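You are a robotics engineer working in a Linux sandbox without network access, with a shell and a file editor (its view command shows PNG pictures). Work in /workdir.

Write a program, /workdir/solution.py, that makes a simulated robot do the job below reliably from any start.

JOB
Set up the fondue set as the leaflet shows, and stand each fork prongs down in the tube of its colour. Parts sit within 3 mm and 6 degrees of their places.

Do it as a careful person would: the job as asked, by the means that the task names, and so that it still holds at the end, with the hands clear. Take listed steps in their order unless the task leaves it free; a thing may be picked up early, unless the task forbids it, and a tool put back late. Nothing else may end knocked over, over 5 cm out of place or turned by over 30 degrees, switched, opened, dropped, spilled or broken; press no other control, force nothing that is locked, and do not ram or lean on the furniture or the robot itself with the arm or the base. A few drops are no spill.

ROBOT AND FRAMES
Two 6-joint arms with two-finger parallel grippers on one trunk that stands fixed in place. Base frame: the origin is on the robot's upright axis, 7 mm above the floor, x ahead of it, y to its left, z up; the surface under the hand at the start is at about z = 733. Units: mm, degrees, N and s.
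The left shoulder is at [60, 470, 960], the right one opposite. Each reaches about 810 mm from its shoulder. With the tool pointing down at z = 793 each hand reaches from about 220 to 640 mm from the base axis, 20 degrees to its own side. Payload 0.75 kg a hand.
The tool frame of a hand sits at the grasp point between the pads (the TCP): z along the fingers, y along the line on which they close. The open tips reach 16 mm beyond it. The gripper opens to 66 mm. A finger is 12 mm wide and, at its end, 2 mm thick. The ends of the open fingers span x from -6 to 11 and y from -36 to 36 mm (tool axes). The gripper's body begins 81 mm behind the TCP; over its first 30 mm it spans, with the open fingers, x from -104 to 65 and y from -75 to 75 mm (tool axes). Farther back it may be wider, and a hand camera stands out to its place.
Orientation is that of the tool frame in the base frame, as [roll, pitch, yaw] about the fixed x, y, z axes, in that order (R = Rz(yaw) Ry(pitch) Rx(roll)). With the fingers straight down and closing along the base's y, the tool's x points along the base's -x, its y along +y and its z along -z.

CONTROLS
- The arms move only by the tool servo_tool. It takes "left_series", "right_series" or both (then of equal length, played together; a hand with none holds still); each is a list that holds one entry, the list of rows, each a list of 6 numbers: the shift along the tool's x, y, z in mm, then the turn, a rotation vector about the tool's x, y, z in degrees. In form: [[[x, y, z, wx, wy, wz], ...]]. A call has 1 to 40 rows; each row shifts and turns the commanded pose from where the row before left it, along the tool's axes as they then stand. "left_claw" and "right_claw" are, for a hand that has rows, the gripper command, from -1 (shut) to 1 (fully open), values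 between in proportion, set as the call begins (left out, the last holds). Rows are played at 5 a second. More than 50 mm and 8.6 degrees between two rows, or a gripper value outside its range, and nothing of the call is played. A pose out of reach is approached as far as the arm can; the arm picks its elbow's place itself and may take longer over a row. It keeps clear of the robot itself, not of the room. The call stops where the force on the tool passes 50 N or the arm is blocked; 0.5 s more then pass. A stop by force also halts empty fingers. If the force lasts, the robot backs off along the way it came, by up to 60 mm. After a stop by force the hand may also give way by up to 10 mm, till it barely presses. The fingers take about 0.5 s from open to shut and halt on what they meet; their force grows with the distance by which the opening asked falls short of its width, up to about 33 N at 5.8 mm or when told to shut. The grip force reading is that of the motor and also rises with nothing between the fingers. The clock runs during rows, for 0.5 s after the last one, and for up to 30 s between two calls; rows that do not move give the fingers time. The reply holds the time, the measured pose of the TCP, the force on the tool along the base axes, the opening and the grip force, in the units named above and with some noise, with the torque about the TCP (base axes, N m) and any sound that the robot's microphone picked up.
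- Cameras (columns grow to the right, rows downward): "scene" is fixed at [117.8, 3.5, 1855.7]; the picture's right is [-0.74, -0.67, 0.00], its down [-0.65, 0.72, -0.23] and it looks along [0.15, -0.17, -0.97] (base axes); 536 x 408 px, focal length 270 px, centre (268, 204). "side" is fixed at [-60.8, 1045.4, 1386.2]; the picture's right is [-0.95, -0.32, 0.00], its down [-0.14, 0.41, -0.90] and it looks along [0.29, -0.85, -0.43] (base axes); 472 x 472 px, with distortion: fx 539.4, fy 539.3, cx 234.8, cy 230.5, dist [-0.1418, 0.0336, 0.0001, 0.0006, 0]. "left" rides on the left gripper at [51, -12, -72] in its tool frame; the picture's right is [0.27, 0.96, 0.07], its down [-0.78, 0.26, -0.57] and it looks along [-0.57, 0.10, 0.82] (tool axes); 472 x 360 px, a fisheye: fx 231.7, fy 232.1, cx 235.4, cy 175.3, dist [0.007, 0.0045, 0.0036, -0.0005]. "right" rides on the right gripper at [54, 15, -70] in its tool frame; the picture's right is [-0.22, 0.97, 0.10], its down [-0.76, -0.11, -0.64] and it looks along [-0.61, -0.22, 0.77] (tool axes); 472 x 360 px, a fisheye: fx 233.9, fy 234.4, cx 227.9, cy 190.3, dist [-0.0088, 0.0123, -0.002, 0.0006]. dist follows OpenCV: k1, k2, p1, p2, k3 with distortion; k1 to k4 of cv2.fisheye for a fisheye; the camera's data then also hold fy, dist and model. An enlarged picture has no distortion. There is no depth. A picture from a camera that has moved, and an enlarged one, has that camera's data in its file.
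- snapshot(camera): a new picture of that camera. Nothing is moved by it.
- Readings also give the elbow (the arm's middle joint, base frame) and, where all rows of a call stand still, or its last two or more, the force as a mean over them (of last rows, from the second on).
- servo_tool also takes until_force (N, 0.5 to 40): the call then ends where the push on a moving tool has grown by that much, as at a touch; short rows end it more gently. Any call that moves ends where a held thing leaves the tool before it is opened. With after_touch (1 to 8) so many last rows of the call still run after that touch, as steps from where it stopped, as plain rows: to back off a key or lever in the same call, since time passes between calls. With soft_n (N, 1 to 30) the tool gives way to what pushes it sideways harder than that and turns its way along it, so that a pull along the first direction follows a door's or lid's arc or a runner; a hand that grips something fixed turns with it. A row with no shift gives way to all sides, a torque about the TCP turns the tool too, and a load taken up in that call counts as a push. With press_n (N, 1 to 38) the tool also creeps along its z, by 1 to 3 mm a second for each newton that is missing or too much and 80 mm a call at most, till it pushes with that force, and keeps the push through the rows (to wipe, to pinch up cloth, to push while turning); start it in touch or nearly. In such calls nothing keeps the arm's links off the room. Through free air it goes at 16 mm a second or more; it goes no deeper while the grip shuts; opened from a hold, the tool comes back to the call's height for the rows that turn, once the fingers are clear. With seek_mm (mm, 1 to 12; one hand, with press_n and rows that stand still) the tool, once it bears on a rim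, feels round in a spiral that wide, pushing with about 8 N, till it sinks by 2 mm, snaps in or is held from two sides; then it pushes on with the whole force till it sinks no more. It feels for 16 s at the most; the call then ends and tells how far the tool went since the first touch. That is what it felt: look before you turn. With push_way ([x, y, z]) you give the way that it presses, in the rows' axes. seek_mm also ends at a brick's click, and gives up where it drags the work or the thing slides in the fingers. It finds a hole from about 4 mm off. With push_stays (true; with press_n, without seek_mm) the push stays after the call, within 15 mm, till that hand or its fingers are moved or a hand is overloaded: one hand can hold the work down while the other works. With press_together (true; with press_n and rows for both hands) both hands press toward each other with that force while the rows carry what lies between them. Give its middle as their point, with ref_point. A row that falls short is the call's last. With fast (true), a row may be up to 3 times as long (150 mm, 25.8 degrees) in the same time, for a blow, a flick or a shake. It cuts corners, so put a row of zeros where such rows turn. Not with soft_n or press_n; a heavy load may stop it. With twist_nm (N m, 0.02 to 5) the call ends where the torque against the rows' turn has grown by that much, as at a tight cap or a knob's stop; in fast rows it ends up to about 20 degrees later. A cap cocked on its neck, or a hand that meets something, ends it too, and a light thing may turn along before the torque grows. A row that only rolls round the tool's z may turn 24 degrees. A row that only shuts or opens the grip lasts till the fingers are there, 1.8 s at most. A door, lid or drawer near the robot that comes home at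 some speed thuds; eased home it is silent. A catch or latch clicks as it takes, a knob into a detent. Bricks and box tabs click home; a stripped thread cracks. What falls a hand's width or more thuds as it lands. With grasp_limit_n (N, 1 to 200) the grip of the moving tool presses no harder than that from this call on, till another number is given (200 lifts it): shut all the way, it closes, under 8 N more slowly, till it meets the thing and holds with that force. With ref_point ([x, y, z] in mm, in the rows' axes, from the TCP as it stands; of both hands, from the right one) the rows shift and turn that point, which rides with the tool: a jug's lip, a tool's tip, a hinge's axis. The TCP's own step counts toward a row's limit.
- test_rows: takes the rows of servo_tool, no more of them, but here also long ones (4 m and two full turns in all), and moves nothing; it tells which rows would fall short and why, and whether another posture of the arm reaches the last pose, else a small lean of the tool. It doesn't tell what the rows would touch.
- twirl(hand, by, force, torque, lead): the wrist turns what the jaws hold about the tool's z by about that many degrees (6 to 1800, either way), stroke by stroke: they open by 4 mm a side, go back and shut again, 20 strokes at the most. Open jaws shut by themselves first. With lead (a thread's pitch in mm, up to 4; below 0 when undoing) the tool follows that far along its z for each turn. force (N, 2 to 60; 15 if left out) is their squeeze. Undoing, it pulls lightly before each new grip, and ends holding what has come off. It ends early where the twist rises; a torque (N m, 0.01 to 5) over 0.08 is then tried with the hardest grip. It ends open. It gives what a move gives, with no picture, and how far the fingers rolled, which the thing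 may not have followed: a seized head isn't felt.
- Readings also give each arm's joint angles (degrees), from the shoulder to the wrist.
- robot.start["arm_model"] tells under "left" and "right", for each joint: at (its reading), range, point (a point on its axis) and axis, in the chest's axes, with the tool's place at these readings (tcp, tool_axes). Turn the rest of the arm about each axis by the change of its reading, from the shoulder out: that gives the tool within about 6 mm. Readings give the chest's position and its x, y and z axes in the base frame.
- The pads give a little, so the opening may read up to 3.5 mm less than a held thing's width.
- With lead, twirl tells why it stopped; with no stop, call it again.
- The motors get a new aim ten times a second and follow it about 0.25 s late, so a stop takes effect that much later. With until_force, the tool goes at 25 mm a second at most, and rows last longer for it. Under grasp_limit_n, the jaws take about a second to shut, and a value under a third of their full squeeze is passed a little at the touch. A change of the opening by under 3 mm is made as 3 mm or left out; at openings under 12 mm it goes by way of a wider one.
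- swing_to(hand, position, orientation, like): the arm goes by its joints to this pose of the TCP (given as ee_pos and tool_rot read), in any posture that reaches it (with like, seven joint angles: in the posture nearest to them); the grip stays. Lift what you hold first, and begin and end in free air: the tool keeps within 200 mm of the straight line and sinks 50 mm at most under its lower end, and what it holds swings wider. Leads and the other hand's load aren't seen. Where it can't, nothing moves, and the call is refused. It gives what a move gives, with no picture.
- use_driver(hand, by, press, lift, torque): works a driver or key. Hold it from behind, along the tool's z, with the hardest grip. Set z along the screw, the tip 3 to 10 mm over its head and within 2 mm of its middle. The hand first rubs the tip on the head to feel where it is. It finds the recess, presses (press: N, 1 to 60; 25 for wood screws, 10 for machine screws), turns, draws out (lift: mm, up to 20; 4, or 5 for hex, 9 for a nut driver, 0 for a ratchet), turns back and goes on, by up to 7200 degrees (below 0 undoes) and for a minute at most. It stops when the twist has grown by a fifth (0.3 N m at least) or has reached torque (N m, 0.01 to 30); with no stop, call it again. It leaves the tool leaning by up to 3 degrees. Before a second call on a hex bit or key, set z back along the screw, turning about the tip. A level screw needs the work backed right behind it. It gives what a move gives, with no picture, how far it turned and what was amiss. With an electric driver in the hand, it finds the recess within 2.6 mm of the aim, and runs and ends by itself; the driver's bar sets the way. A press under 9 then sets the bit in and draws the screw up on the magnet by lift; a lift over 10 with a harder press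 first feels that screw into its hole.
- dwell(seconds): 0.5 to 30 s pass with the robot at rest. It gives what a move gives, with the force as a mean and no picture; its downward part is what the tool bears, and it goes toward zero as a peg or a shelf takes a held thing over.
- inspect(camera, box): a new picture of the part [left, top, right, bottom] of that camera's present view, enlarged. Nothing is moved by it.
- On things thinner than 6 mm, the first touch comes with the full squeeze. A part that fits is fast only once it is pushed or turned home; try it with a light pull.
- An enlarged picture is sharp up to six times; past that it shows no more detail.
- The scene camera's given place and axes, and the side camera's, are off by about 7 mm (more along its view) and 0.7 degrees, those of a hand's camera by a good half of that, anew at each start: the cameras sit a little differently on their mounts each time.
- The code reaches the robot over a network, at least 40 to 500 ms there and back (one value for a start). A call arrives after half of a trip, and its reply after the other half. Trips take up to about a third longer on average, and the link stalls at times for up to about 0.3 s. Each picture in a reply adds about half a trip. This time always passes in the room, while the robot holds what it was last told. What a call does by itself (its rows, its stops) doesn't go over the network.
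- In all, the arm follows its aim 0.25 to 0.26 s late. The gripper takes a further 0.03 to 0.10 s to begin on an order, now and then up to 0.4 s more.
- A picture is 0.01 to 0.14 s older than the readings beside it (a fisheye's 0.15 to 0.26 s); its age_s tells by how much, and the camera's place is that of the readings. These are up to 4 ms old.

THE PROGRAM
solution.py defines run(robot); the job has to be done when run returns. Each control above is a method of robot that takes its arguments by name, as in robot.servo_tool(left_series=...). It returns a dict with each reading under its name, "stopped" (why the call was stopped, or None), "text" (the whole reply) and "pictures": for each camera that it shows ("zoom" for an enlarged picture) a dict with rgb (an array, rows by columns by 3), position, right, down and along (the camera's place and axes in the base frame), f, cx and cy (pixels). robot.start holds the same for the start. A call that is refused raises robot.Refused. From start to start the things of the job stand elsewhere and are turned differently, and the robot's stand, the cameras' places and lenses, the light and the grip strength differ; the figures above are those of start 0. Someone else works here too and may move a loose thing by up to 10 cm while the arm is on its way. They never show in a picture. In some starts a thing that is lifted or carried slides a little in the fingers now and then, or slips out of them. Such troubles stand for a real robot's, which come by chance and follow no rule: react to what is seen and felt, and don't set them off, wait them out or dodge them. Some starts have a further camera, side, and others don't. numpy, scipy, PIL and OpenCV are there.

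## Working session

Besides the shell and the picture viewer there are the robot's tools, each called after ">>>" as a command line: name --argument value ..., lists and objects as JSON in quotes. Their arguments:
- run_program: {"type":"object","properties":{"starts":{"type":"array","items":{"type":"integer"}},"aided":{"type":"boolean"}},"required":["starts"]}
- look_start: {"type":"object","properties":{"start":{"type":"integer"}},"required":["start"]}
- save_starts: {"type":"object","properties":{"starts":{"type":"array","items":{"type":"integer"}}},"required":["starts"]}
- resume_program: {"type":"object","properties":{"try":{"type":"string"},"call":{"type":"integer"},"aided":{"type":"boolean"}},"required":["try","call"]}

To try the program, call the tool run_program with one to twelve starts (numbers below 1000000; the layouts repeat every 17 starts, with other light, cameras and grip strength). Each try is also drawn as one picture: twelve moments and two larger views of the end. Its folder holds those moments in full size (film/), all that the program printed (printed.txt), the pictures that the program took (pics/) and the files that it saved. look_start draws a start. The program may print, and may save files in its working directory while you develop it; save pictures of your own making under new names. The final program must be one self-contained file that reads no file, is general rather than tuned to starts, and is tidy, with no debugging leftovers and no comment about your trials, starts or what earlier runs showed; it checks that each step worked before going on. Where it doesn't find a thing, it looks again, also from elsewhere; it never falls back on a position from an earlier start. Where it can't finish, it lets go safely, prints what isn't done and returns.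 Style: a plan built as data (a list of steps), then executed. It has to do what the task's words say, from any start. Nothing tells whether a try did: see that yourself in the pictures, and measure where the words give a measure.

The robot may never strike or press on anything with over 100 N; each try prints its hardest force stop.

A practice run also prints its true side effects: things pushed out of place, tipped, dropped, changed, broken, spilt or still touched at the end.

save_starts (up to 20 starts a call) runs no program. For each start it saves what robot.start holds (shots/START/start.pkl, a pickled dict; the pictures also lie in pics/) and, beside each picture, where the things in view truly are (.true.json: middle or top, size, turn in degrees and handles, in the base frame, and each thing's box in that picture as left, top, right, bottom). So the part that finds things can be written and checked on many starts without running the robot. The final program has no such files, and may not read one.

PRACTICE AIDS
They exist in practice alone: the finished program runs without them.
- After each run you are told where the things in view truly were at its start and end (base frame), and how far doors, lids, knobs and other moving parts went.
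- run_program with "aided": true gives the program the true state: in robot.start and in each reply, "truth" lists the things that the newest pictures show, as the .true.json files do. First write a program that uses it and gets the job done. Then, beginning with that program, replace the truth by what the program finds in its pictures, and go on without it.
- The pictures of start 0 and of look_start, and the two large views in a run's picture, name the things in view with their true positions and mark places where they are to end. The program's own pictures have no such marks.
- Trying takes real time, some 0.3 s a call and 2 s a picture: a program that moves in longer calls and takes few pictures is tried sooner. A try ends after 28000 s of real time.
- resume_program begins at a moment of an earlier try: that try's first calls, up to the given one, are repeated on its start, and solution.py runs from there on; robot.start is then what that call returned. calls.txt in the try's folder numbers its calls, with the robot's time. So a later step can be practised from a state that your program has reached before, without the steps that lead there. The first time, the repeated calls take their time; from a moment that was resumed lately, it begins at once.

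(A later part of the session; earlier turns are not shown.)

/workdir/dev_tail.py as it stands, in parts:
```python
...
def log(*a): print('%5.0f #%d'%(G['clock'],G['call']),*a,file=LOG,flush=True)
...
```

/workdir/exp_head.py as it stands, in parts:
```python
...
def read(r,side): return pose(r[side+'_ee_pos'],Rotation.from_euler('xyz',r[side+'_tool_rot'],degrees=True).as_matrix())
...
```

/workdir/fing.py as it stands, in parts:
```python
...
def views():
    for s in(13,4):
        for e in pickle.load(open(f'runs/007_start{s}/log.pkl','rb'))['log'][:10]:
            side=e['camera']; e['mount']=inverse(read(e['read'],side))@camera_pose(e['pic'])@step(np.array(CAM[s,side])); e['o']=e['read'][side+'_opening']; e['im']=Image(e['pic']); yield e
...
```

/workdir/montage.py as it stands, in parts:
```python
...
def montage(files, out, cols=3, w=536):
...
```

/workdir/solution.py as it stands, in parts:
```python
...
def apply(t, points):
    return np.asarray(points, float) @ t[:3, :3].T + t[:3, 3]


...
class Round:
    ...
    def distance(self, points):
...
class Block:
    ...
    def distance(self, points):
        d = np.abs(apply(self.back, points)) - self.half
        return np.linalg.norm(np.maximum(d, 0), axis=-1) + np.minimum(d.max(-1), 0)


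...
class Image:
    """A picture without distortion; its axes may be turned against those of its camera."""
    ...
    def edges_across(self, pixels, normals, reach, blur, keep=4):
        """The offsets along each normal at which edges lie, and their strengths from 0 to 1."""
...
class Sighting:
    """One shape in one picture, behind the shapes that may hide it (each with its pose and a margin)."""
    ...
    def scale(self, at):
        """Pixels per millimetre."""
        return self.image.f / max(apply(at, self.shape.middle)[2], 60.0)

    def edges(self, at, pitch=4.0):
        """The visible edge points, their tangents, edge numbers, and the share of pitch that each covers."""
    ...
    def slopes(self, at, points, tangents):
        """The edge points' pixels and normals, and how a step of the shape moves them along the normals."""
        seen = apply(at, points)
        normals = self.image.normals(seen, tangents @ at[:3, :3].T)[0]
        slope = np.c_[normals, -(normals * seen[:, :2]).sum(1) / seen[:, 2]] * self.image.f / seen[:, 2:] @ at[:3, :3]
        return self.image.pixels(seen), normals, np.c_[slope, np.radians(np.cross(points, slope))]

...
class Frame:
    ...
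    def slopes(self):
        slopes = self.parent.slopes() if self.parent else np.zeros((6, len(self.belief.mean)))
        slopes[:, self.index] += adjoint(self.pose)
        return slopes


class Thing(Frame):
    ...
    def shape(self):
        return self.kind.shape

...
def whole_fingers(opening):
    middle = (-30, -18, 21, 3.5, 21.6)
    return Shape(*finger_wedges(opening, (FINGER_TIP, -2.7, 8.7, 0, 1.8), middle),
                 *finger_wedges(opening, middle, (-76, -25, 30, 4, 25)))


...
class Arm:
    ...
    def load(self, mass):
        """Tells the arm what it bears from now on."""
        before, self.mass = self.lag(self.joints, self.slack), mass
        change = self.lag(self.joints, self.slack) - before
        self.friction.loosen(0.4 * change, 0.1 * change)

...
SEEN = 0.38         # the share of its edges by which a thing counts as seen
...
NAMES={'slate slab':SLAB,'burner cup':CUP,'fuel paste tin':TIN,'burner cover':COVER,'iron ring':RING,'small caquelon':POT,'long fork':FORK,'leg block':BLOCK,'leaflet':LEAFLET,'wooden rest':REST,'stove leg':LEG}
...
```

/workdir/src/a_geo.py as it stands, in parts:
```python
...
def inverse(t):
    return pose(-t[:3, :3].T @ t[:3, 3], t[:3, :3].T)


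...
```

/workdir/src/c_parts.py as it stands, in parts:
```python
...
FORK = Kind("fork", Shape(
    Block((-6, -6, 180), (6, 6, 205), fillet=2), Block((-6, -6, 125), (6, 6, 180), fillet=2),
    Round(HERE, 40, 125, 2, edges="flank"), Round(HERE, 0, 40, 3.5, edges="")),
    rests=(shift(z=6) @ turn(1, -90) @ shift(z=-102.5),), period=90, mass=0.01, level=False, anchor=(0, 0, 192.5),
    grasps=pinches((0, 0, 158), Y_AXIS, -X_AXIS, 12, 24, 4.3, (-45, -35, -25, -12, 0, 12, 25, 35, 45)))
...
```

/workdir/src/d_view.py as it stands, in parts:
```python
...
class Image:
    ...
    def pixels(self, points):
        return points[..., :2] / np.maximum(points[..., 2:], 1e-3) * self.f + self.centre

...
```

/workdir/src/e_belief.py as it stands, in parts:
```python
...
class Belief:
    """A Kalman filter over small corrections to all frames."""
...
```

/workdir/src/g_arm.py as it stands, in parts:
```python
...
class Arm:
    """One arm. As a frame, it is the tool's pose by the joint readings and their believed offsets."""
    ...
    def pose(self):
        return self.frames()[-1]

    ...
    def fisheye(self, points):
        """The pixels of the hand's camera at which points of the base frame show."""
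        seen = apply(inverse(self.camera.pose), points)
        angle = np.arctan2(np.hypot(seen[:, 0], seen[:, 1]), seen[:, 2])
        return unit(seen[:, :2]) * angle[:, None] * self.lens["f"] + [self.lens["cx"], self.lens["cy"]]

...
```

```bash
cd /workdir && cat build.sh devtools.py dev_tail.py dev.py t_plan.py x_keep.py montage.py; ls runs/018_start4
```

```text
#!/bin/bash
# build.sh            -> final program;  build.sh dev [extra.py] -> instrumented
cd /workdir
cat src/*.py > solution.py
if [ "$1" = dev ]; then cat devtools.py dev_tail.py $2 >> solution.py; fi
python3 -m py_compile solution.py && wc -l solution.py
NAMES={'slate slab':SLAB,'burner cup':CUP,'fuel paste tin':TIN,'burner cover':COVER,'iron ring':RING,'small caquelon':POT,'long fork':FORK,'leg block':BLOCK,'leaflet':LEAFLET,'wooden rest':REST,'stove leg':LEG}
CENTRE={'slab':(0,0,43.5),'burner cup':(0,-27,11),'burner cover':(0,-27,7.5),'fuel tin':(0,0,14),'iron ring':(0,0,2.5),'caquelon':(-41.5,0,33.5),'fork':(0,0,102.5),'leg block':(0,0,12.5),'wooden rest':(0,0,6),'stove leg':(0,0,44.5),'leaflet':(0,70,131)}
def versus(thing,truth):
    c=apply(thing.pose,CENTRE[thing.kind.name]); T=[t for t in truth if NAMES.get(t['name']) is thing.kind]
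    if not T: return None
    t=min(T,key=lambda t:norm(c-t['centre'])); return np.r_[c-t['centre'],wrap(yaw_of(thing.pose)-t['yaw'],thing.kind.period or 1e-9) if tilt_of(thing.pose)<45 else 0]
def draw(out,world,shot,thing,colour=(0,0,255),k=1):
    at=shot.back@thing.pose
    for u in shot.image.pixels(apply(at,world.sighting(shot,thing).edges(at,6)[0])): cv2.circle(out,tuple(np.round((u+.5)*k*8-4).astype(int).tolist()),8,colour,-1,cv2.LINE_AA,3)

# ======== dev instrumentation ========
import time, traceback, pickle, os
np.set_printoptions(precision=1,suppress=True,linewidth=200)
LOG=open('log.txt','w'); G={'truth':[], 'n':0,'clock':0,'t0':time.time(),'call':0,'shots':[]}
def log(*a): print('%5.0f #%d'%(G['clock'],G['call']),*a,file=LOG,flush=True)
class Spy:
    def __init__(s,r): s.r=r; s.start=r.start; s.Refused=r.Refused
    def __getattr__(s,n):
        def f(**k):
            r=getattr(s.r,n)(**k); G['call']+=1; G['clock']=r.get('clock',G['clock']); G['reply']=r
            if r.get('truth'): G['truth']=r['truth']
            if r.get('stopped'): log('STOPPED',r['stopped'],'|',r['text'][:200])
            for line in r.get('text','').split('\n'):
                if any(w in line.lower() for w in('sound','thud','click','heard')): log('SOUND',line[:150])
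            return r
        return f
def wrapm(cls,name,after=None,before=None):
    old=getattr(cls,name)
    def new(*a,**k):
        if before: before(*a,**k)
        r=old(*a,**k)
        if after: after(r,*a,**k)
        return r
    setattr(cls,name,staticmethod(new) if isinstance(cls.__dict__[name],staticmethod) else new)
def sd(w,a,b): return np.sqrt(np.diag(w.belief.doubt(a,b)))
def _pre(w,shot,thing,jolt=None): G['pre']=shot.back@thing.pose
def _meas(fit,w,shot,thing,jolt=None):
    if not hasattr(shot,'n'): G['n']+=1; shot.n=G['n']; shot.out=np.ascontiguousarray((255*(shot.image.rgb[...,::-1]/255.)**.7).astype('u1'))
    if not shot.arm and fit.score>SEEN: return
    c=shift(*thing.shape.middle); d=unstep(inverse(G['pre']@c)@fit.at@c)
    log('   pic',shot.n,thing.name,'score %.2f len %d'%(fit.score,fit.length),'d',d,'' if fit.score>SEEN else 'MISS')
    if fit.length>0:
        draw(shot.out,w,shot,thing,(0,0,255) if fit.score>SEEN else (255,0,255)); cv2.imwrite('o%03d.jpg'%shot.n,shot.out,[1,85])
    if KEEP and shot.arm: G['shots'].append(dict(n=shot.n,name=thing.name,kind=thing.kind.name,pic=dict(rgb=shot.image.rgb,f=shot.image.f,cx=shot.image.centre[0]+.5,cy=shot.image.centre[1]+.5),at=shot.back@thing.pose,pre=G['pre'],score=fit.score,hand=shot.back@shot.arm.hand.pose,opening=shot.arm.opening,held=shot.arm.held is thing,table=shot.back@w.table.pose,others=[(t.kind.name,shot.back@t.pose) for t in w.others(thing)]))
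KEEP=False
wrapm(World,'measure',_meas,_pre)
def true_rel(w,thing):
    """truth of a thing (nearest of its kind) relative to the true slab, next to the belief"""
    T=G['truth']; sl=[t for t in T if t['name']=='slate slab']; c=apply(thing.pose,CENTRE[thing.kind.name]); C=[t for t in T if NAMES.get(t['name']) is thing.kind]
    if sl: G['slab']=flat(*sl[0]['centre'],sl[0]['yaw'])@shift(z=-43.5)
    if not C or 'slab' not in G: return ''
    t=min(C,key=lambda t:norm(c-t['centre'])); rel=apply(inverse(G['slab']),t['centre'])
    return 'true %s yaw %.0f tilt %s belief-true %s'%(rel,wrap(t['yaw']-yaw_of(G['slab'])),t['tilt'],apply(inverse(w.slab.pose),c)-rel)
def _look(r,w,arm,points,things,most=2):
    if things: log('  ',things[-1][0].name,'tilt %.1f'%tilt_of(things[-1][0].pose),true_rel(w,things[-1][0]))
wrapm(World,'look',_look)
wrapm(World,'find',lambda r,w,sh,se,th:log('find',th.name,r,th.pose[:3,3] if r else ''))
wrapm(Worker,'find_mount',lambda f,k,arm:log('mount %.2f'%f.score,k.world.belief.mean[arm.camera.index]))
wrapm(Worker,'calibrate',lambda r,k,arm:log('calib',arm.side,'off',k.world.belief.mean[arm.offsets],'base',k.world.belief.mean[arm.base.index],'cam',k.world.belief.mean[arm.camera.index],'sd',sd(k.world,arm.hand,k.world.slab)))
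wrapm(Planner,'move_for',lambda m,p,th,*a,**k:log('MOVE',th.name,m.arm.side,'cost %.1f'%m.cost,'grasp',[g is m.grasp for g in th.kind.grasps].index(True),'final' if m.final else m.target[:3,3],'real %.0f'%(time.time()-G['t0'])))
def _str(r,arm,tool,*a,**k): log('     straight err',arm.hand.pose[:3,3]-tool[:3,3],'%.1f'%gap(arm.hand.pose,tool)[1],'open',arm.opening)
wrapm(Arm,'straight',_str)
def _crp(r,arm,tool,point,*a,**k): log('     creep err',apply(arm.hand.pose,point)-apply(tool,point),'%.1f'%gap(arm.hand.pose,tool)[1],'sl',''.join('-0+'[int(round(v))+1] for v in arm.slack),'open',arm.opening)
wrapm(Arm,'creep',_crp)
wrapm(Arm,'grip',lambda r,arm,o,*a,**k:log('   grip',o,'->',arm.opening,G['reply'][arm.side+'_grip_force']))
G['moves']=[]
def _fb(arm,path,free=True): G['mv']=dict(side=arm.side,q0=arm.joints.copy(),goal=path[-1],rows=len(path),free=free,s0=arm.slack.copy())
def _fa(r,arm,path,free=True):
    fr=chain(arm.joints); lev=np.zeros(6)
    if arm.held and arm.mass: m=apply(fr[-1]@arm.held.local,arm.held.shape.middle); lev=np.array([np.cross(m-f[:3,3],UP)@f[:3,k] for f,k in zip(fr,JOINT_AXES)])
    G['moves'].append(dict(G['mv'],q=arm.joints.copy(),cmd=arm.command.copy(),slack=arm.slack.copy(),held=arm.held.kind.name if arm.held and arm.mass else '',lev=lev))
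wrapm(Arm,'follow',_fa,_fb)
wrapm(Worker,'travel',lambda r,k,arm,tool:log('   travel',arm.side,'err',arm.hand.pose[:3,3]-tool[:3,3],'q',np.round(arm.joints).astype(int),'open',arm.opening))
wrapm(Arm,'sink',lambda r,arm,tool,point,*a:log('   sink',arm.offset(tool,point)))
wrapm(Arm,'hover',lambda r,arm,tool,point,h,*a,**k:log('   hover',h,arm.offset(tool,point)))
_init=Trouble.__init__
def _ti(s,*a): log('TROUBLE',*a); _init(s,*a)
Trouble.__init__=_ti
_run=run
def run(robot):
    try: (experiment if 'experiment' in globals() else _run)(Spy(robot))
    except Exception: log(traceback.format_exc()); print(traceback.format_exc()[-160:])
    log('END real %.0f'%(time.time()-G['t0']))
    pickle.dump(G['moves'],open('moves.pkl','wb'))
    if KEEP: pickle.dump(G['shots'],open('shots.pkl','wb'))
import glob,pickle,sys,time,json
for f in sorted(glob.glob('/workdir/src/*.py')): exec(compile(open(f).read(),f,'exec'))
from montage import montage
np.set_printoptions(precision=2,suppress=True,linewidth=200)
exec(open('/workdir/devtools.py').read())
exec(open('dev.py').read())
import truth
def world_of(s):
    st=pickle.load(open(f'shots/{s}/start.pkl','rb'))
    class R: start=st
    w=World(R); T=truth.things(s); z=[t for t in T if t['name']=='slate slab'][0]['foot_top_z'][0]; w.table.nominal=shift(z=z); w.belief.covariance*=1e-3
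    free={k.name:[t for t in w.things if t.kind is k] for k in NAMES.values()}
    for t in T:
        k=NAMES.get(t['name'])
        if not k or not free[k.name]: continue
        if k is FORK: P=flat(*t['centre'],t['yaw'])@turn(1,-90)
        elif k is LEAFLET: P=flat(*t['centre'],t['yaw'])
        else: P=flat(*t['centre'],t['yaw'])
        P=P@shift(*-np.array(CENTRE[k.name])); P[2,3]=z+(6 if k is FORK else 12 if k is RING else 5 if k is LEG else 0)
        free[k.name].pop().put(w.table,inverse(w.table.pose)@P,np.zeros((6,6)))
    for a in w.arms: a.joints=solve(inverse(a.shoulder)@flat(230,a.sign*680,1080,a.sign*50)@turn(1,180)); a.parked=True
    return w
if __name__=='__main__':
  for s in map(int,sys.argv[1:]):
    w=world_of(s); P=Planner(w); P.mark_ground(); S=w.slab.pose; print('start',s,[t.name for t in w.things if not t.located]); t0=time.time()
    R=w.arms[0].shoulder[:3,3]; far=lambda L:sorted(L,key=lambda a:-norm((S@a)[:3,3]-R))
    steps=[(w.cup,SEAT@turn(2,-15),20),(w.tin,SEAT@shift(z=2),35),(w.cover,SEAT@flat(0,0,22,15),22)]+[(l,so,38) for l,so in zip(w.legs,far(SOCKETS))]+[(w.ring,SEAT@shift(z=80),22),(w.pot,SEAT@shift(z=85),20)]+[(f,t,85) for f,t in zip(w.forks,far(TUBES))]
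    for th,seat,rise in steps:
        out=[]
        for _ in range(3):
            try: m=P.move_for(th,S@seat,rise)
            except Trouble as e: out.append('NONE'); break
            a=m.arm; q0=a.joints; t1=th.pose@m.spin@m.grasp.at; t2=m.target@m.grasp.at; k=[g is m.grasp for g in th.kind.grasps].index(True)
            try:
                a.opening=a.claw=m.grasp.opening; r=P.route(a,shift(z=HOVER)@t1); a.joints=a.joints_for(shift(z=max(HOVER,rise))@t1); a.held=th; a.opening=m.grasp.width; a.claw=0; th.put(a.hand,inverse(m.grasp.at),np.zeros((6,6)))
                r2=P.route(a,shift(z=rise)@t2); rows='%d+%d'%(len(r),len(r2))
            except Trouble as e: rows='NOROUTE'
            out.append('%s c%.1f g%d(%.1f) %s %s%s'%(a.side[0],m.cost,k,m.grasp.cost,rows,np.round(a.joints_for(t2)).astype(int).tolist(),'' if m.final else np.round(apply(m.target,th.shape.middle)[:2]).astype(int).tolist()))
            a.held=None; a.joints=q0; th.put(w.table,inverse(w.table.pose)@m.target,np.zeros((6,6)))
            if m.final: break
        print('  %-12s'%th.kind.name,' | '.join(out))
    print('  time',time.time()-t0)
KEEP=True
import sys, cv2, numpy as np
def montage(files, out, cols=3, w=536):
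    ims=[]
    for f in files:
        im=cv2.imread(f) if isinstance(f,str) else f
        s=w/im.shape[1]
        im=cv2.resize(im,None,fx=s,fy=s,interpolation=cv2.INTER_CUBIC if s>1 else cv2.INTER_AREA)
        if isinstance(f,str): cv2.putText(im,'/'.join(f.split('/')[-3:]).replace('/pics','')[-34:],(3,14),0,0.45,(0,255,255),1)
        ims.append(im)
    h=max(i.shape[0] for i in ims)
    rows=(len(ims)+cols-1)//cols
    M=np.zeros((rows*h,cols*w,3),np.uint8)
    for k,i in enumerate(ims):
        r,c=divmod(k,cols); M[r*h:r*h+i.shape[0],c*w:c*w+i.shape[1]]=i[:,:w]
    cv2.imwrite(out,M)
if __name__=='__main__':
    montage(sys.argv[4:], sys.argv[1], int(sys.argv[2]), int(sys.argv[3]))
calls.txt
film
film.png
log.txt
moves.pkl
o002.jpg
o003.jpg
o004.jpg
o005.jpg
o006.jpg
o007.jpg
o008.jpg
o009.jpg
o010.jpg
o011.jpg
o012.jpg
o013.jpg
o014.jpg
o015.jpg
o016.jpg
o017.jpg
o018.jpg
o019.jpg
o020.jpg
o021.jpg
o022.jpg
o023.jpg
o024.jpg
o025.jpg
o026.jpg
o027.jpg
o028.jpg
o029.jpg
o030.jpg
o031.jpg
o032.jpg
o033.jpg
o034.jpg
o035.jpg
o036.jpg
o037.jpg
o038.jpg
o039.jpg
o040.jpg
o041.jpg
o042.jpg
o043.jpg
o044.jpg
o045.jpg
o046.jpg
o047.jpg
o048.jpg
o049.jpg
o050.jpg
o051.jpg
o052.jpg
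o053.jpg
o054.jpg
o055.jpg
o056.jpg
o057.jpg
o058.jpg
o059.jpg
o060.jpg
o061.jpg
o062.jpg
o063.jpg
o064.jpg
o065.jpg
o066.jpg
o067.jpg
o068.jpg
o069.jpg
o070.jpg
o071.jpg
o072.jpg
o073.jpg
o074.jpg
o075.jpg
o076.jpg
o077.jpg
o078.jpg
o079.jpg
o080.jpg
o081.jpg
o082.jpg
o083.jpg
o084.jpg
o085.jpg
o086.jpg
o087.jpg
o088.jpg
o089.jpg
o090.jpg
o091.jpg
o092.jpg
pics
printed.txt
shots.pkl
solution.py
```

```bash
cd /workdir && grep -v -E 'creep|straight| find |travel|hover' runs/018_start4/log.txt | cut -c1-130 | tail -75; echo ------; grep -v -E 'creep|straight| find |travel|hover' runs/018_start7/log.txt | cut -c1-130 | tail -22; echo -----; grep -v -E 'creep|straight| find |travel|hover' runs/018_start2/log.txt | cut -c1-130 | tail -18
```

```text
  512 #330    pic 75 stove leg score 0.75 len 131 d [ 0.3 -2.4  0.  -0.   0.  -0. ] 
  512 #330    pic 74 stove leg score 0.00 len 0 d [ 0.  0. -0.  0.  0.  0.] MISS
  512 #330    pic 75 stove leg score 0.00 len 0 d [ 0.  0. -0.  0.  0.  0.] MISS
  512 #330    pic 74 iron ring score 0.69 len 108 d [-0.  -0.  -0.  -0.   0.1 -0.1] 
  512 #330    pic 75 iron ring score 0.67 len 490 d [-0.  0. -0.  0.  0. -0.] 
  512 #330    iron ring tilt 0.5 true [-45.3  -0.8 115.5] yaw 120 tilt 0 belief-true [0.5 0.6 0.2]
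  521 #338    sink [1.6 0.9 2.8]
  525 #341    grip 39.9 -> 39.8 0.0
  527 #344    pic 76 slab score 0.57 len 149 d [ 0.5 -0.1  0.2 -0.  -0.1  0.2] 
  527 #344    pic 77 slab score 0.58 len 190 d [-0.2 -0.  -0.2  0.1 -0.1 -0.1] 
  527 #344    pic 76 iron ring score 0.69 len 118 d [ 1.4 -0.1  0.  -0.1 -0.  -0.6] 
  527 #344    pic 77 iron ring score 0.84 len 109 d [-0.1  0.1 -0.3  0.1  0.1  0. ] 
  527 #344    iron ring tilt 0.1 true [-44.4  -0.4  99.5] yaw 120 tilt 0 belief-true [ 0.2  0.8 -0.2]
  527 #344 MOVE caquelon right cost 0.0 grasp 157 final real 453
  531 #346    pic 78 caquelon score 0.46 len 493 d [-0.5 -2.2 -0.6 -0.2  0.1 -0. ] 
  531 #346    caquelon tilt 0.1 true [360.3 123.6  33.5] yaw 142 tilt 0 belief-true [ 4.3 -3.4 -0.3]
  536 #350    pic 79 caquelon score 0.50 len 147 d [ 0.2  0.4  0.3 -0.1 -0.2  0.1] 
  536 #350    pic 80 caquelon score 0.51 len 114 d [ 0.   0.2 -0.1 -0.1  0.  -0. ] 
  536 #350    caquelon tilt 0.1 true [360.3 123.6  33.5] yaw 142 tilt 0 belief-true [ 4.1 -3.5 -0.2]
  541 #353    sink [ 0.6 -0.4  0.1]
  542 #354    grip 0 -> 2.9 32.6
  544 #357    pic 81 caquelon score 0.41 len 145 d [ 2.3  0.7 -1.7 -0.7 -1.5 -1. ] 
  544 #357    pic 82 caquelon score 0.42 len 116 d [ 0.6  1.  -2.2  0.3 -0.6 -0.2] 
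  544 #357    caquelon tilt 1.3 true [357.8 119.3  72.5] yaw 139 tilt 1 belief-true [ 4.9 -1.9 -1.5]
  553 #360    pic 83 slab score 0.00 len 0 d [0. 0. 0. 0. 0. 0.] MISS
  553 #360    pic 84 slab score 0.62 len 310 d [ 1.5  0.9 -0.  -0.  -0.  -0. ] 
  553 #360    pic 83 iron ring score 0.75 len 65 d [-1.3 -0.9 -0.  -0.  -0.   0.7] 
  553 #360    pic 84 iron ring score 0.73 len 252 d [-0.  -0.1  0.  -0.  -0.   0.1] 
  553 #360    pic 83 caquelon score 0.43 len 452 d [ 0.   0.  -0.3  0.1 -0.2 -0. ] 
  553 #360    pic 84 caquelon score 0.46 len 1043 d [ 0.   0.3 -0.3  0.2 -0.1 -1.1] 
  553 #360    caquelon tilt 0.6 true [-85.9   2.7 161.5] yaw -1 tilt 1 belief-true [-3.1 -0.4  0.7]
  557 #364    pic 85 slab score 0.00 len 0 d [0. 0. 0. 0. 0. 0.] MISS
  557 #364    pic 86 slab score 0.64 len 207 d [ 0.3 -0.2 -0.  -0.  -0.  -0. ] 
  557 #364    pic 85 iron ring score 0.77 len 54 d [ 0.5 -0.1 -0.   0.   0.  -0.1] 
  557 #364    pic 86 iron ring score 0.73 len 246 d [-0.   0.1  0.  -0.  -0.  -0. ] 
  557 #364    pic 85 caquelon score 0.44 len 430 d [ 0.2 -0.3 -0.  -0.  -0.7  0.1] 
  557 #364    pic 86 caquelon score 0.53 len 1040 d [ 0.1  0.4 -0.3  0.2 -0.  -0.3] 
  557 #364    caquelon tilt 1.2 true [-84.7  -0.1 147.5] yaw 0 tilt 1 belief-true [-2.7  0.6  0.2]
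  568 #374    sink [-1.5 -0.4  0.3]
  571 #377    grip 17.1 -> 17.3 0.0
  573 #379    pic 87 slab score 0.64 len 149 d [-0.3 -0.1  0.1 -0.   0.  -0. ] 
  573 #379    pic 87 caquelon score 0.60 len 1052 d [-0.1  0.1 -0.1  0.1 -0.3  0. ] 
  573 #379    caquelon tilt 0.2 true [-83.   -1.6 135.5] yaw 0 tilt 0 belief-true [-2.5  0.8 -0.2]
  573 #379 MOVE blue fork left cost 5.3 grasp 3 [492.6 -62.  737.6] real 497
  586 #382    pic 88 blue fork score 0.44 len 270 d [-0.6 -0.6 -2.4  0.1 -0.1  0.1] 
  586 #382    blue fork tilt 90.0 true [-350.2 -183.4    5.5] yaw 2 tilt 90 belief-true [-2.5  0.4 -0.3]
  590 #385    pic 89 blue fork score 0.43 len 249 d [-1.1 -0.6  0.1  0.2 -0.  -0. ] 
  590 #385    blue fork tilt 89.9 true [-350.2 -183.4    5.5] yaw 2 tilt 90 belief-true [-2.5  0.4 -0.6]
  594 #388    sink [-0.1  0.1  0.1]
  596 #389    grip 0 -> 11.3 31.7
  598 #391    pic 90 blue fork score 0.73 len 197 d [ 1.   0.5 -0.6  0.3 -0.5  1.4] 
  598 #391    blue fork tilt 90.4 true [-350.2 -183.4   50.5] yaw 35 tilt 90 belief-true [-1.9  0.5  0.3]
  604 #393    pic 91 blue fork score 0.66 len 189 d [ 0.  -0.   0.  -0.   0.  -0.2] 
  604 #393    blue fork tilt 89.4 true [-112.8 -177.1   28.5] yaw 44 tilt 89 belief-true [-2.3  0.  -0.9]
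  623 #404    sink [ 1.4 -1.3  2.3]
  625 #406    grip 25.3 -> 25.2 0.1
  628 #408    pic 92 blue fork score 0.44 len 270 d [-0.2  0.3 -0.1 -0.3 -0.1  0.3] 
  628 #408    blue fork tilt 90.1 true [-112.8 -177.1   13.5] yaw -89 tilt 94 belief-true [-2.8  0.5 -7.8]
  628 #408 TROUBLE there is no way to grip the blue fork and to put it in its place
  628 #408 Traceback (most recent call last):
  File "solution.py", line 1846, in run
    try: (experiment if 'experiment' in globals() else _run)(Spy(robot))
         ~~~~~~~~~~~~~~~~~~~~~~~~~~~~~~~~~~~~~~~~~~~~~~~~~~~^^^^^^^^^^^^
  File "solution.py", line 1764, in run
    worker.install(step)
    ~~~~~~~~~~~~~~^^^^^^
  File "solution.py", line 1723, in install
    move = self.planner.move_for(thing, self.target_of(step), step.depth + 25)
  File "solution.py", line 1796, in new
    r=old(*a,**k)
  File "solution.py", line 1456, in move_for
    raise Trouble(f"there is no way to grip the {thing.name} and to put it in its place")
<run_path>.Trouble: there is no way to grip the blue fork and to put it in its place

  628 #408 END real 556
------
  677 #446    pic 87 caquelon score 0.36 len 174 d [ 4.4  0.6  0.1 -0.  -0.3 -2.7] MISS
  677 #446    pic 88 caquelon score 0.34 len 278 d [ 4.2  0.7 -0.3 -0.2 -0.3 -2.7] MISS
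  677 #446    caquelon tilt 0.8 true [341.5  56.3  76.5] yaw -164 tilt 1 belief-true [ 3.9  7.6 -0. ]
  677 #446 TROUBLE the caquelon doesn't sit in the hand as it should
  677 #446 Traceback (most recent call last):
  File "solution.py", line 1846, in run
    try: (experiment if 'experiment' in globals() else _run)(Spy(robot))
         ~~~~~~~~~~~~~~~~~~~~~~~~~~~~~~~~~~~~~~~~~~~~~~~~~~~^^^^^^^^^^^^
  File "solution.py", line 1764, in run
    worker.install(step)
    ~~~~~~~~~~~~~~^^^^^^
  File "solution.py", line 1724, in install
    self.pick(thing, move)
    ~~~~~~~~~^^^^^^^^^^^^^
  File "solution.py", line 1662, in pick
    self.look_in_hand(arm)
    ~~~~~~~~~~~~~~~~~^^^^^
  File "solution.py", line 1672, in look_in_hand
    raise Trouble(f"the {thing.name} doesn't sit in the hand as it should")
<run_path>.Trouble: the caquelon doesn't sit in the hand as it should

  677 #446 END real 605
-----
  322 #208    pic 42 stove leg score 0.19 len 20 d [-1.1 -0.9 -0.2  0.  -0.1  0.1] MISS
  322 #208    stove leg tilt 90.0 true [-102.   -32.9   61.5] yaw -1 tilt 0 belief-true [-118.8 -204.3  -57.2]
  322 #208 TROUBLE the stove leg isn't where it was
  322 #208 Traceback (most recent call last):
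  File "solution.py", line 1846, in run
    try: (experiment if 'experiment' in globals() else _run)(Spy(robot))
         ~~~~~~~~~~~~~~~~~~~~~~~~~~~~~~~~~~~~~~~~~~~~~~~~~~~^^^^^^^^^^^^
  File "solution.py", line 1764, in run
    worker.install(step)
    ~~~~~~~~~~~~~~^^^^^^
  File "solution.py", line 1724, in install
    self.pick(thing, move)
    ~~~~~~~~~^^^^^^^^^^^^^
  File "solution.py", line 1648, in pick
    raise Trouble(f"the {thing.name} isn't where it was")
<run_path>.Trouble: the stove leg isn't where it was

  322 #208 END real 269
```

```bash
cd /workdir && head -30 runs/018_start2/log.txt | cut -c1-150; echo ----; grep -v -E 'creep|straight| find |travel|hover' runs/018_start7/log.txt | cut -c1-130 | tail -34 | head -14; python3 montage.py v/m.png 3 440 runs/018_start7/o085.jpg runs/018_start7/o086.jpg runs/018_start7/o087.jpg runs/018_start7/o088.jpg runs/018_start4/o091.jpg runs/018_start4/o092.jpg
```

```text
    5 #11 find slab True [559.6 -93.  733.3]
    5 #11 find leaflet True [731.9   2.9 737.3]
    5 #11 find caquelon True [ 629.  -412.7  733.8]
    5 #11 find iron ring True [542.2 166.6 745.8]
    5 #11 find wooden rest True [538.7 169.1 733.6]
    5 #11 find leg block True [ 418.5 -451.2  733.6]
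    5 #11 find burner cover True [361.9  68.6 733.6]
    5 #11 find burner cup True [ 340.5 -172.6  733.5]
    5 #11 find fuel tin True [ 398.2 -237.4  733.3]
    5 #11 find red fork True [276.4 234.7 739.3]
    5 #11 find yellow fork True [456.7 329.4 739.1]
    5 #11 find green fork True [358.6 324.3 739.1]
    5 #11 find blue fork True [331.8 323.3 739. ]
    5 #11    pic 1 stove leg score 0.35 len 96 d [-1.1 -1.5 -0.   1.7 -1.3 -0. ] MISS
    5 #11 find stove leg True [272.5  31.8 739.2]
   29 #12    travel left err [-0.5  0.1  2.5] q [-33  47  73 -70  39  56] open 66.0
   29 #13 mount 0.79 [-3.4  4.2  5.2 -0.2  0.4  0. ]
   29 #14    pic 2 slab score 0.60 len 2545 d [-4.5 12.1 -2.1  0.4  0.7  2.8] 
   29 #14    slab tilt 0.3 true [-0.   0.  43.5] yaw 0 tilt 0 belief-true [ 0. -0.  0.]
   35 #15    travel left err [ 0.   1.7 -1.5] q [-66  47  74  71  36 -58] open 66.0
   35 #16    pic 3 slab score 0.64 len 2086 d [-0.2  0.4 -0.4  0.4 -0.2  0. ] 
   35 #16    slab tilt 0.2 true [-0.   0.  43.5] yaw 0 tilt 0 belief-true [ 0. -0.  0.]
   41 #17    travel left err [ 1.2  0.3 -3. ] q [ -47   45   59  -13   35 -101] open 66.0
   41 #18    pic 4 slab score 0.65 len 2773 d [ 1.1  0.9  2.  -0.  -0.7  0.3] 
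   41 #18    slab tilt 0.1 true [-0.   0.  43.5] yaw 0 tilt 0 belief-true [ 0. -0. -0.]
   41 #18 calib left off [-0.  -0.  -0.2 -0.6  2.4  1.8] base [ 2.9 -1.1  0.1  0.1  0.3 -0. ] cam [-3.3  4.   5.2 -0.3  0.4  0. ] sd [0.2 0.2 0.2 0.1 
   48 #19    travel left err [-0.9  1.7  0.2] q [ 52 -17 104   1  90   0] open 66.0
   53 #20    travel right err [-1.7 -0.4  1.4] q [ 11  45  62  41  77 -60] open 66.0
   53 #21 mount 0.67 [-1.9 -0.2 -2.4 -0.2  0.1 -0.3]
   53 #22    pic 5 slab score 0.55 len 2666 d [  3.8   8.9 -13.2   2.4  -3.1   0.4] 
----
  656 #431    pic 83 slab score 0.74 len 1250 d [-0.   0.2 -0.2 -0.  -0.   0.1] 
  656 #431    pic 84 slab score 0.70 len 255 d [-0.  0.  0.  0. -0. -0.] 
  656 #431    pic 83 iron ring score 0.79 len 379 d [-0.7 -2.5 -0.3  0.1 -0.1 -0.1] 
  656 #431    pic 84 iron ring score 0.84 len 479 d [ 0.  -0.1 -0.1  0.  -0.  -0.7] 
  656 #431    iron ring tilt 0.1 true [-44.    0.2  99.5] yaw 119 tilt 0 belief-true [-0.4 -0.4 -0.3]
  656 #431 MOVE caquelon right cost 2.4 grasp 90 final real 591
  661 #433    pic 85 caquelon score 0.47 len 296 d [ 0.9  1.1  0.6  0.2 -0.1 -0.2] 
  661 #433    caquelon tilt 0.1 true [341.9  61.7  33.5] yaw -160 tilt 0 belief-true [1.5 4.3 0.5]
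  666 #436    pic 86 caquelon score 0.49 len 789 d [-0.2  0.1 -0.2 -0.1 -0.  -0. ] 
  666 #436    caquelon tilt 0.1 true [341.9  61.7  33.5] yaw -160 tilt 0 belief-true [1.5 4.3 0.4]
  673 #442    sink [-1.2  0.6 -3.1]
  674 #443    grip 0 -> 4.6 32.6
  677 #446    pic 87 caquelon score 0.36 len 174 d [ 4.4  0.6  0.1 -0.  -0.3 -2.7] MISS
  677 #446    pic 88 caquelon score 0.34 len 278 d [ 4.2  0.7 -0.3 -0.2 -0.3 -2.7] MISS
```

View /workdir/v/m.png

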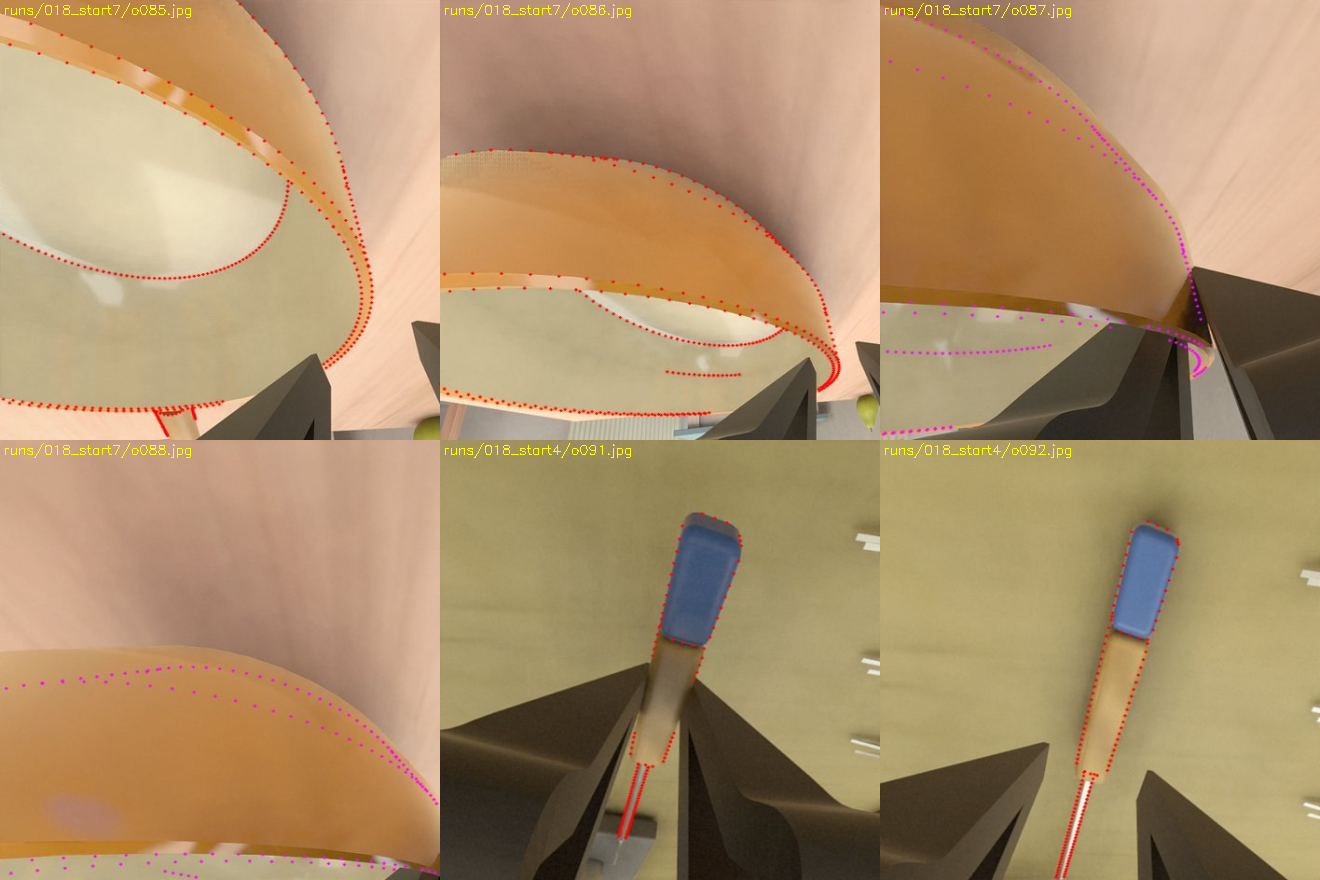

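View /workdir/runs/018_start4/film.png

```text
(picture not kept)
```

```bash
cd /workdir && for s in 4 7 2; do stat -c '%y %n' runs/018_start$s/solution.py runs/018_start$s/o002.jpg runs/018_start$s/log.txt; done; ls runs/*/shots.pkl; cat > t_edges.py <<'EOF'
exec(open('dev.py').read())
K={k.name:k for k in NAMES.values()}
stats={}
for f in sys.argv[1:]:
    for s in pickle.load(open(f,'rb')):
        if s['score']<SEEN: continue
        kind=K[s['kind']]; im=Image(s['pic'])
        screens=[(K[n].shape,at,0.8) for n,at in s['others']]+[(whole_fingers(round(s['opening'])),s['hand'],0.5)]
        si=Sighting(im,kind.shape,screens); at=s['at']
        p,t,n,c=si.edges(at)
        if c.sum()<8: continue
        px,nm,_=si.slopes(at,p,t); sig=max(0.9,0.25*si.scale(at))
        off,st=im.edges_across(px,nm,2.5*sig+1,0.8); near=(st*np.exp(-.5*(off/sig)**2)).max(1)
        for k,so in enumerate(kind.shape.solids):
            if not isinstance(so,Round): 
                m=np.abs(so.distance(p))<0.05+0.5*getattr(so,'fillet',0); keys={'box':m}
            else:
                q=apply(so.back,p); r=np.hypot(q[:,0],q[:,1]); lev=np.abs(t@so.at[:3,2])<1e-3
                keys={'top':lev&(abs(q[:,2]-so.z1)<.01)&(abs(r-so.r1)<.01),'bottom':lev&(abs(q[:,2]-so.z0)<.01)&(abs(r-so.r0)<.01),'bore':lev&(abs(q[:,2]-so.z1)<.01)&(abs(r-so.bore)<.01),'flank':~lev&(abs(so.distance(p))<.05)&(q[:,2]>so.z0)&(q[:,2]<so.z1)}
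                keys={a:b for a,b in keys.items() if a in so.edges}
            for name,m in keys.items():
                key=(kind.name,getattr(so,'z0',0),getattr(so,'z1',0),getattr(so,'r1',k),name)
                a=stats.setdefault(key,[0,0]); a[0]+=(near*c)[m].sum(); a[1]+=c[m].sum()
last=None
for k,(a,b) in sorted(stats.items()):
    if b>0:
        print(('\n'+k[0]+': ') if k[0]!=last else '','%s-%s r%s %s %.2f(%d);'%(*k[1:],a/b,b),end=''); last=k[0]
EOF
python3 t_edges.py runs/018_*/shots.pkl
```

```text
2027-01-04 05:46:49.196802629 +0000 runs/018_start4/solution.py
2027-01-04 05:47:25.906075046 +0000 runs/018_start4/o002.jpg
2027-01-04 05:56:06.312211747 +0000 runs/018_start4/log.txt
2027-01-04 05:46:49.896372559 +0000 runs/018_start7/solution.py
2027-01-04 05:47:30.120040880 +0000 runs/018_start7/o002.jpg
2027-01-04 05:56:55.228213810 +0000 runs/018_start7/log.txt
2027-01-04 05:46:49.293575348 +0000 runs/018_start2/solution.py
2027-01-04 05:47:28.368732837 +0000 runs/018_start2/o002.jpg
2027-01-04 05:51:19.220199638 +0000 runs/018_start2/log.txt
runs/010_start4/shots.pkl
runs/011_start4/shots.pkl
runs/016_start4/shots.pkl
runs/018_start2/shots.pkl
runs/018_start4/shots.pkl
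runs/018_start7/shots.pkl

burner cover:  0-0 r9 box 0.77(570); 0-0 r10 box 0.72(1551); 0-15 r34 bore 0.79(1023); 0-15 r34 bottom 0.83(220); 0-15 r34 flank 0.82(4); 0-15 r34 top 0.86(1221); 14-15 r3.35 top 0.85(1755);
burner cup:  0-0 r2 box 0.58(1025); 0-0 r3 box 0.72(1417); 1-22 r34 bore 0.73(2386); 1-22 r34 bottom 0.63(532); 1-22 r34 flank 0.68(472); 1-22 r34 top 0.73(2458);
caquelon:  0-7.3 r60.7 bottom 0.83(25); 0-7.3 r60.7 flank 0.85(5); 3-22.3 r5.9 flank 0.54(7); 6-7.3 r54.5 top 0.20(961); 7.3-29 r71.8 flank 0.89(14); 7.3-29 r71.8 top 0.49(280); 22.3-82.8 r8.9 bottom 0.56(46); 22.3-82.8 r8.9 flank 0.68(79); 29-63.6 r74 bore 0.67(779); 29-63.6 r74 flank 0.51(169); 29-63.6 r74 top 0.61(788);
fork:  0-0 r0 box 0.70(194); 0-0 r1 box 0.42(291); 40-125 r2 flank 0.53(241);
fuel tin:  0-28 r29.5 bottom 0.47(910); 0-28 r29.5 flank 0.39(855); 0-28 r29.5 top 0.62(2274); 27-28 r27.3 top 0.78(2401);
iron ring:  0-5 r78 bore 0.79(4305); 0-5 r78 bottom 0.79(970); 0-5 r78 flank 0.80(82); 0-5 r78 top 0.80(3895); 4-5 r4 top 0.67(1283);
leg block:  0-0 r0 box 0.63(2921);
slab:  0-0 r0 box 0.56(7474); 0-6.3 r39 bore 0.65(1921); 0-23.9 r10 bore 0.76(1488); 0-23.9 r10 flank 0.45(1740); 0-58 r7.8 flank 0.57(2109); 6.3-8 r39 bore 0.58(2389); 6.3-8 r39 top 0.75(2645); 23.9-25 r10 bore 0.62(2260); 23.9-25 r10 top 0.76(3286); 58-70 r9.2 bore 0.83(407); 58-70 r9.2 bottom 0.71(585); 58-70 r9.2 flank 0.69(436); 70-72 r9.2 bore 0.60(821); 70-72 r9.2 top 0.66(1081);
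stove leg:  0-80 r6 bottom 0.80(651); 0-80 r6 flank 0.86(3661); 0-80 r6 top 0.74(3150); 80-87 r3.4 flank 0.66(750); 87-89 r1.3 flank 0.57(57); 87-89 r1.3 top 0.58(739);
```

```bash
cd /workdir && cat > x_tip.py <<'EOF'
def experiment(robot):
    robot.start['pictures']['left']=robot.snapshot(camera='left')['pictures']['left']
    robot.start['pictures']['right']=robot.snapshot(camera='right')['pictures']['right']
    b=Belief(); arm=Arm(robot,b,'left'); g=FORK.grasps[3]; P=arm.hand.pose@inverse(g.at)
    log(inverse(g.at))
    for k,(z,h) in enumerate(((20,25),(20,40),(80,70))):
        px=arm.fisheye(apply(P,[[0,0,z]]))[0]; px=np.clip(px,h,np.array([472,360])-h)
        pic=robot.inspect(camera='left',box=[float(v) for v in (*(px-h),*(px+h))])['pictures']['zoom']
        cv2.imwrite('tip%d.png'%k,pic['rgb'][...,::-1]); log(px,pic['f'],pic['rgb'].shape)
EOF
./build.sh dev x_tip.py; sed -n '391,394p' runs/018_start4/calls.txt | cut -c1-150; ls shots/4; grep -l fork shots/4/*.json shots/4/pics/*.json 2>/dev/null | head -3
```

```text
1859 solution.py
391 598.0 s inspect
392 604.5 s servo_tool
393 604.6 s inspect
394 607.1 s servo_tool
pics
start.pkl
shots/4/pics/000_left.true.json
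shots/4/pics/000_right.true.json
shots/4/pics/000_scene.true.json
```

>>> resume_program --try "018_start4" --call 392

```text
start 4: the program ran to its end; ended at 605 s after 5 calls; force stops 0; side effects: fondue fork blue is still touched; picture: runs/019_start4/film.png
truly, at the start (base frame, mm): slate slab middle [515.0, -206.0, 775.0], turned -113.0 degrees; burner cup middle [333.0, -193.0, 742.0], turned 149.0 degrees; fuel paste tin middle [317.0, -329.0, 745.0], turned 64.0 degrees; burner cover middle [349.0, -19.0, 739.0], turned -15.0 degrees; stove leg middle [300.0, -448.0, 781.0], turned -49.0 degrees; stove leg middle [292.0, -489.0, 781.0], turned -78.0 degrees; stove leg middle [285.0, -531.0, 781.0], turned -134.0 degrees; iron ring middle [561.0, 109.0, 746.0], turned 67.0 degrees; small caquelon middle [488.0, -586.0, 765.0], turned 29.0 degrees; long fork middle [483.0, 188.0, 737.0], turned -111.0 degrees; long fork middle [442.0, 163.0, 737.0], turned -110.0 degrees; long fork middle [382.0, 157.0, 737.0], turned -104.0 degrees; long fork middle [331.0, 144.0, 737.0], turned -100.0 degrees; leg block middle [292.0, -489.0, 744.0], turned -100.0 degrees; wooden rest middle [562.0, 105.0, 737.0], turned -124.0 degrees; leaflet middle [805.0, -291.0, 864.0], turned -102.0 degrees
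truly, at the end (base frame, mm): slate slab middle [515.0, -206.0, 775.0], turned -113.0 degrees; burner cup middle [511.0, -148.0, 759.0], turned -129.0 degrees; fuel paste tin middle [532.0, -165.0, 766.0], turned 26.0 degrees; burner cover middle [505.0, -162.0, 778.0], turned -97.0 degrees; stove leg middle [479.0, -205.0, 793.0], turned -75.0 degrees; stove leg middle [523.0, -100.0, 793.0], turned 154.0 degrees; stove leg middle [593.0, -191.0, 793.0], turned 91.0 degrees; iron ring middle [532.0, -164.0, 831.0], turned 7.0 degrees; small caquelon middle [546.0, -129.0, 867.0], turned -113.0 degrees; long fork middle [396.0, -33.0, 760.0], turned -70.0 degrees; long fork middle [442.0, 163.0, 737.0], turned -110.0 degrees; long fork middle [382.0, 157.0, 737.0], turned -104.0 degrees; long fork middle [331.0, 144.0, 737.0], turned -100.0 degrees; wooden rest middle [562.0, 105.0, 737.0], turned -124.0 degrees; leg block middle [296.0, -490.0, 744.0], turned -101.0 degrees
```

```bash
cd /workdir && cat runs/019_start4/log.txt | cut -c1-150 && python3 montage.py v/m.png 3 440 runs/019_start4/tip0.png runs/019_start4/tip1.png runs/019_start4/tip2.png
```

```text
    0 #2 [[  -0.2    0.     1.  -151.5]
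 [   0.     1.     0.     0. ]
 [  -1.     0.    -0.2   45.7]
 [   0.     0.     0.     1. ]]
    0 #3 [178.9 260.9] 1760.8 (472, 472, 3)
    0 #4 [178.9 260.9] 1086.6 (472, 472, 3)
    0 #5 [187.5 232.8] 652.6 (472, 472, 3)
    0 #5 END real 440
```

View /workdir/v/m.png

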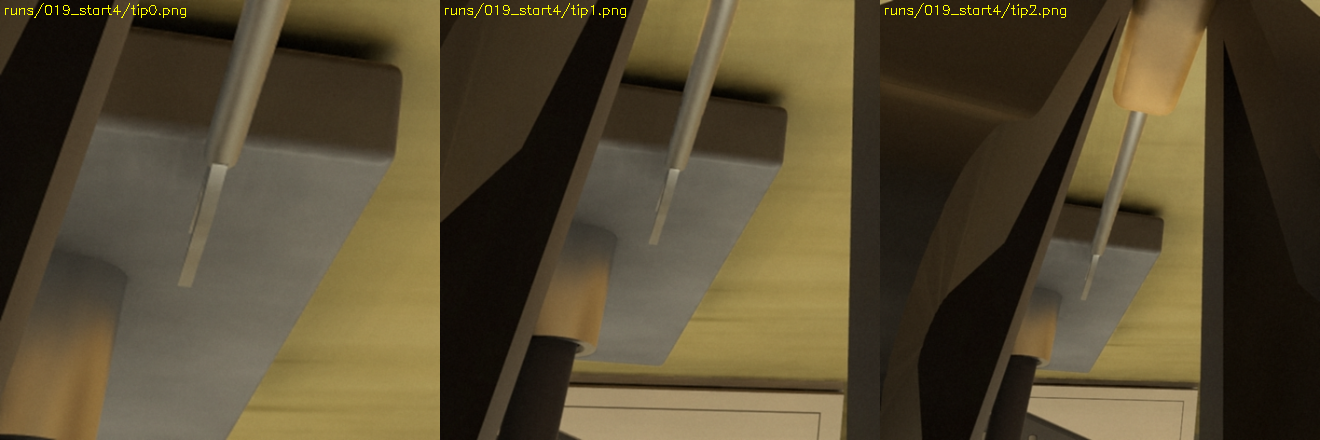

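```bash
cd /workdir && cat x_views.py | head -50; ls runs/010_start4/pics | head -50 | tr '\n' ' '; ls runs | tr '\n' ' '; ls v | tr '\n' ' '
```

```text
def experiment(robot):
    k=Worker(robot); k.begin(); w=k.world; out=[]
    for arm,thing,n,dist in((w.arms[1],w.forks[1],4,(90,130)),(w.arms[0],w.pot,7,(150,200))):
        k.calibrate(arm); seen=[]; pts=apply(thing.pose,thing.kind.points)
        for i in range(n):
            v=k.planner.viewpoints(arm,pts[::10],dist,seen,thing,(lambda t:-6*t[:,2,2]**-0*(t[:,2,2]+1)) if i%2 else lambda t:0)
            k.travel(arm,v[0]); seen.append(arm.joints)
            for sh in w.shots(arm,pts,1)+w.shots(arm,pts[apply(inverse(thing.pose),pts)[:,2]<45] if thing.kind is FORK else pts[apply(inverse(thing.pose),pts)[:,0]<-60],1):
                out.append(dict(kind=thing.kind.name,pic=dict(rgb=sh.image.rgb,f=sh.image.f,cx=sh.image.centre[0]+.5,cy=sh.image.centre[1]+.5),back=sh.back,pose=thing.pose,table=w.table.pose,hand=arm.hand.pose,opening=arm.opening))
    pickle.dump(out,open('views.pkl','wb'))
000_left.json 000_left.png 000_right.json 000_right.png 000_scene.json 000_scene.png 000_side.json 000_side.png 003_scene.json 003_scene.png 004_zoom.json 004_zoom.png 005_zoom.json 005_zoom.png 006_zoom.json 006_zoom.png 007_zoom.json 007_zoom.png 008_zoom.json 008_zoom.png 009_zoom.json 009_zoom.png 010_zoom.json 010_zoom.png 011_zoom.json 011_zoom.png 012_zoom.json 012_zoom.png 015_zoom.json 015_zoom.png 002_start0 003_start1 003_start13 004_start13 005_start0 006_start13 006_start4 007_start0 007_start1 007_start13 007_start2 007_start3 007_start4 007_start5 007_start6 008_start10 008_start7 008_start8 008_start9 009_start14 009_start15 009_start7 009_start9 010_start4 011_start4 012_start4 013_start4 014_start4 015_start2 015_start4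 016_start4 017_start7 018_start2 018_start4 018_start7 019_start4 P.pkl Q.pkl all1.png all2.png leaf.png m.png obs.pkl prof q.png rel.pkl 
```

```bash
cd /workdir && ls runs/*/views.pkl; cat > t_head.py <<'EOF'
exec(open('dev.py').read())
V=[v for f in glob.glob('runs/*/views.pkl') for v in pickle.load(open(f,'rb')) if v['kind']=='fork']
ims=[]
for v in V[1:8:2]:
    im=Image(v['pic']); at=v['back']@v['pose']
    px=im.pixels(apply(at,[[0,0,-5],[0,0,50]])); c=px.mean(0); h=max(np.abs(px[1]-px[0]).max()/2+15,60)
    M=np.array([[220/h,0,220-c[0]*220/h],[0,220/h,220-c[1]*220/h]]); o=cv2.warpAffine(im.rgb[...,::-1],M,(440,440),flags=cv2.INTER_CUBIC)
    for z in (0,10,20,30,40):
        for y in (-5,5):
            u=im.pixels(apply(at,[0,y,z]))@M[:,:2].T+M[:,2]; cv2.circle(o,tuple(np.round(u).astype(int).tolist()),1,(0,0,255),-1)
    ims.append(o); print(im.f/at[2,3])
montage(ims,'v/m.png',4,330)
EOF
python3 t_head.py
```

```text
runs/017_start7/views.pkl
4.0248755338712865
6.209130512542917
4.405415830200603
3.0995285751274366
```

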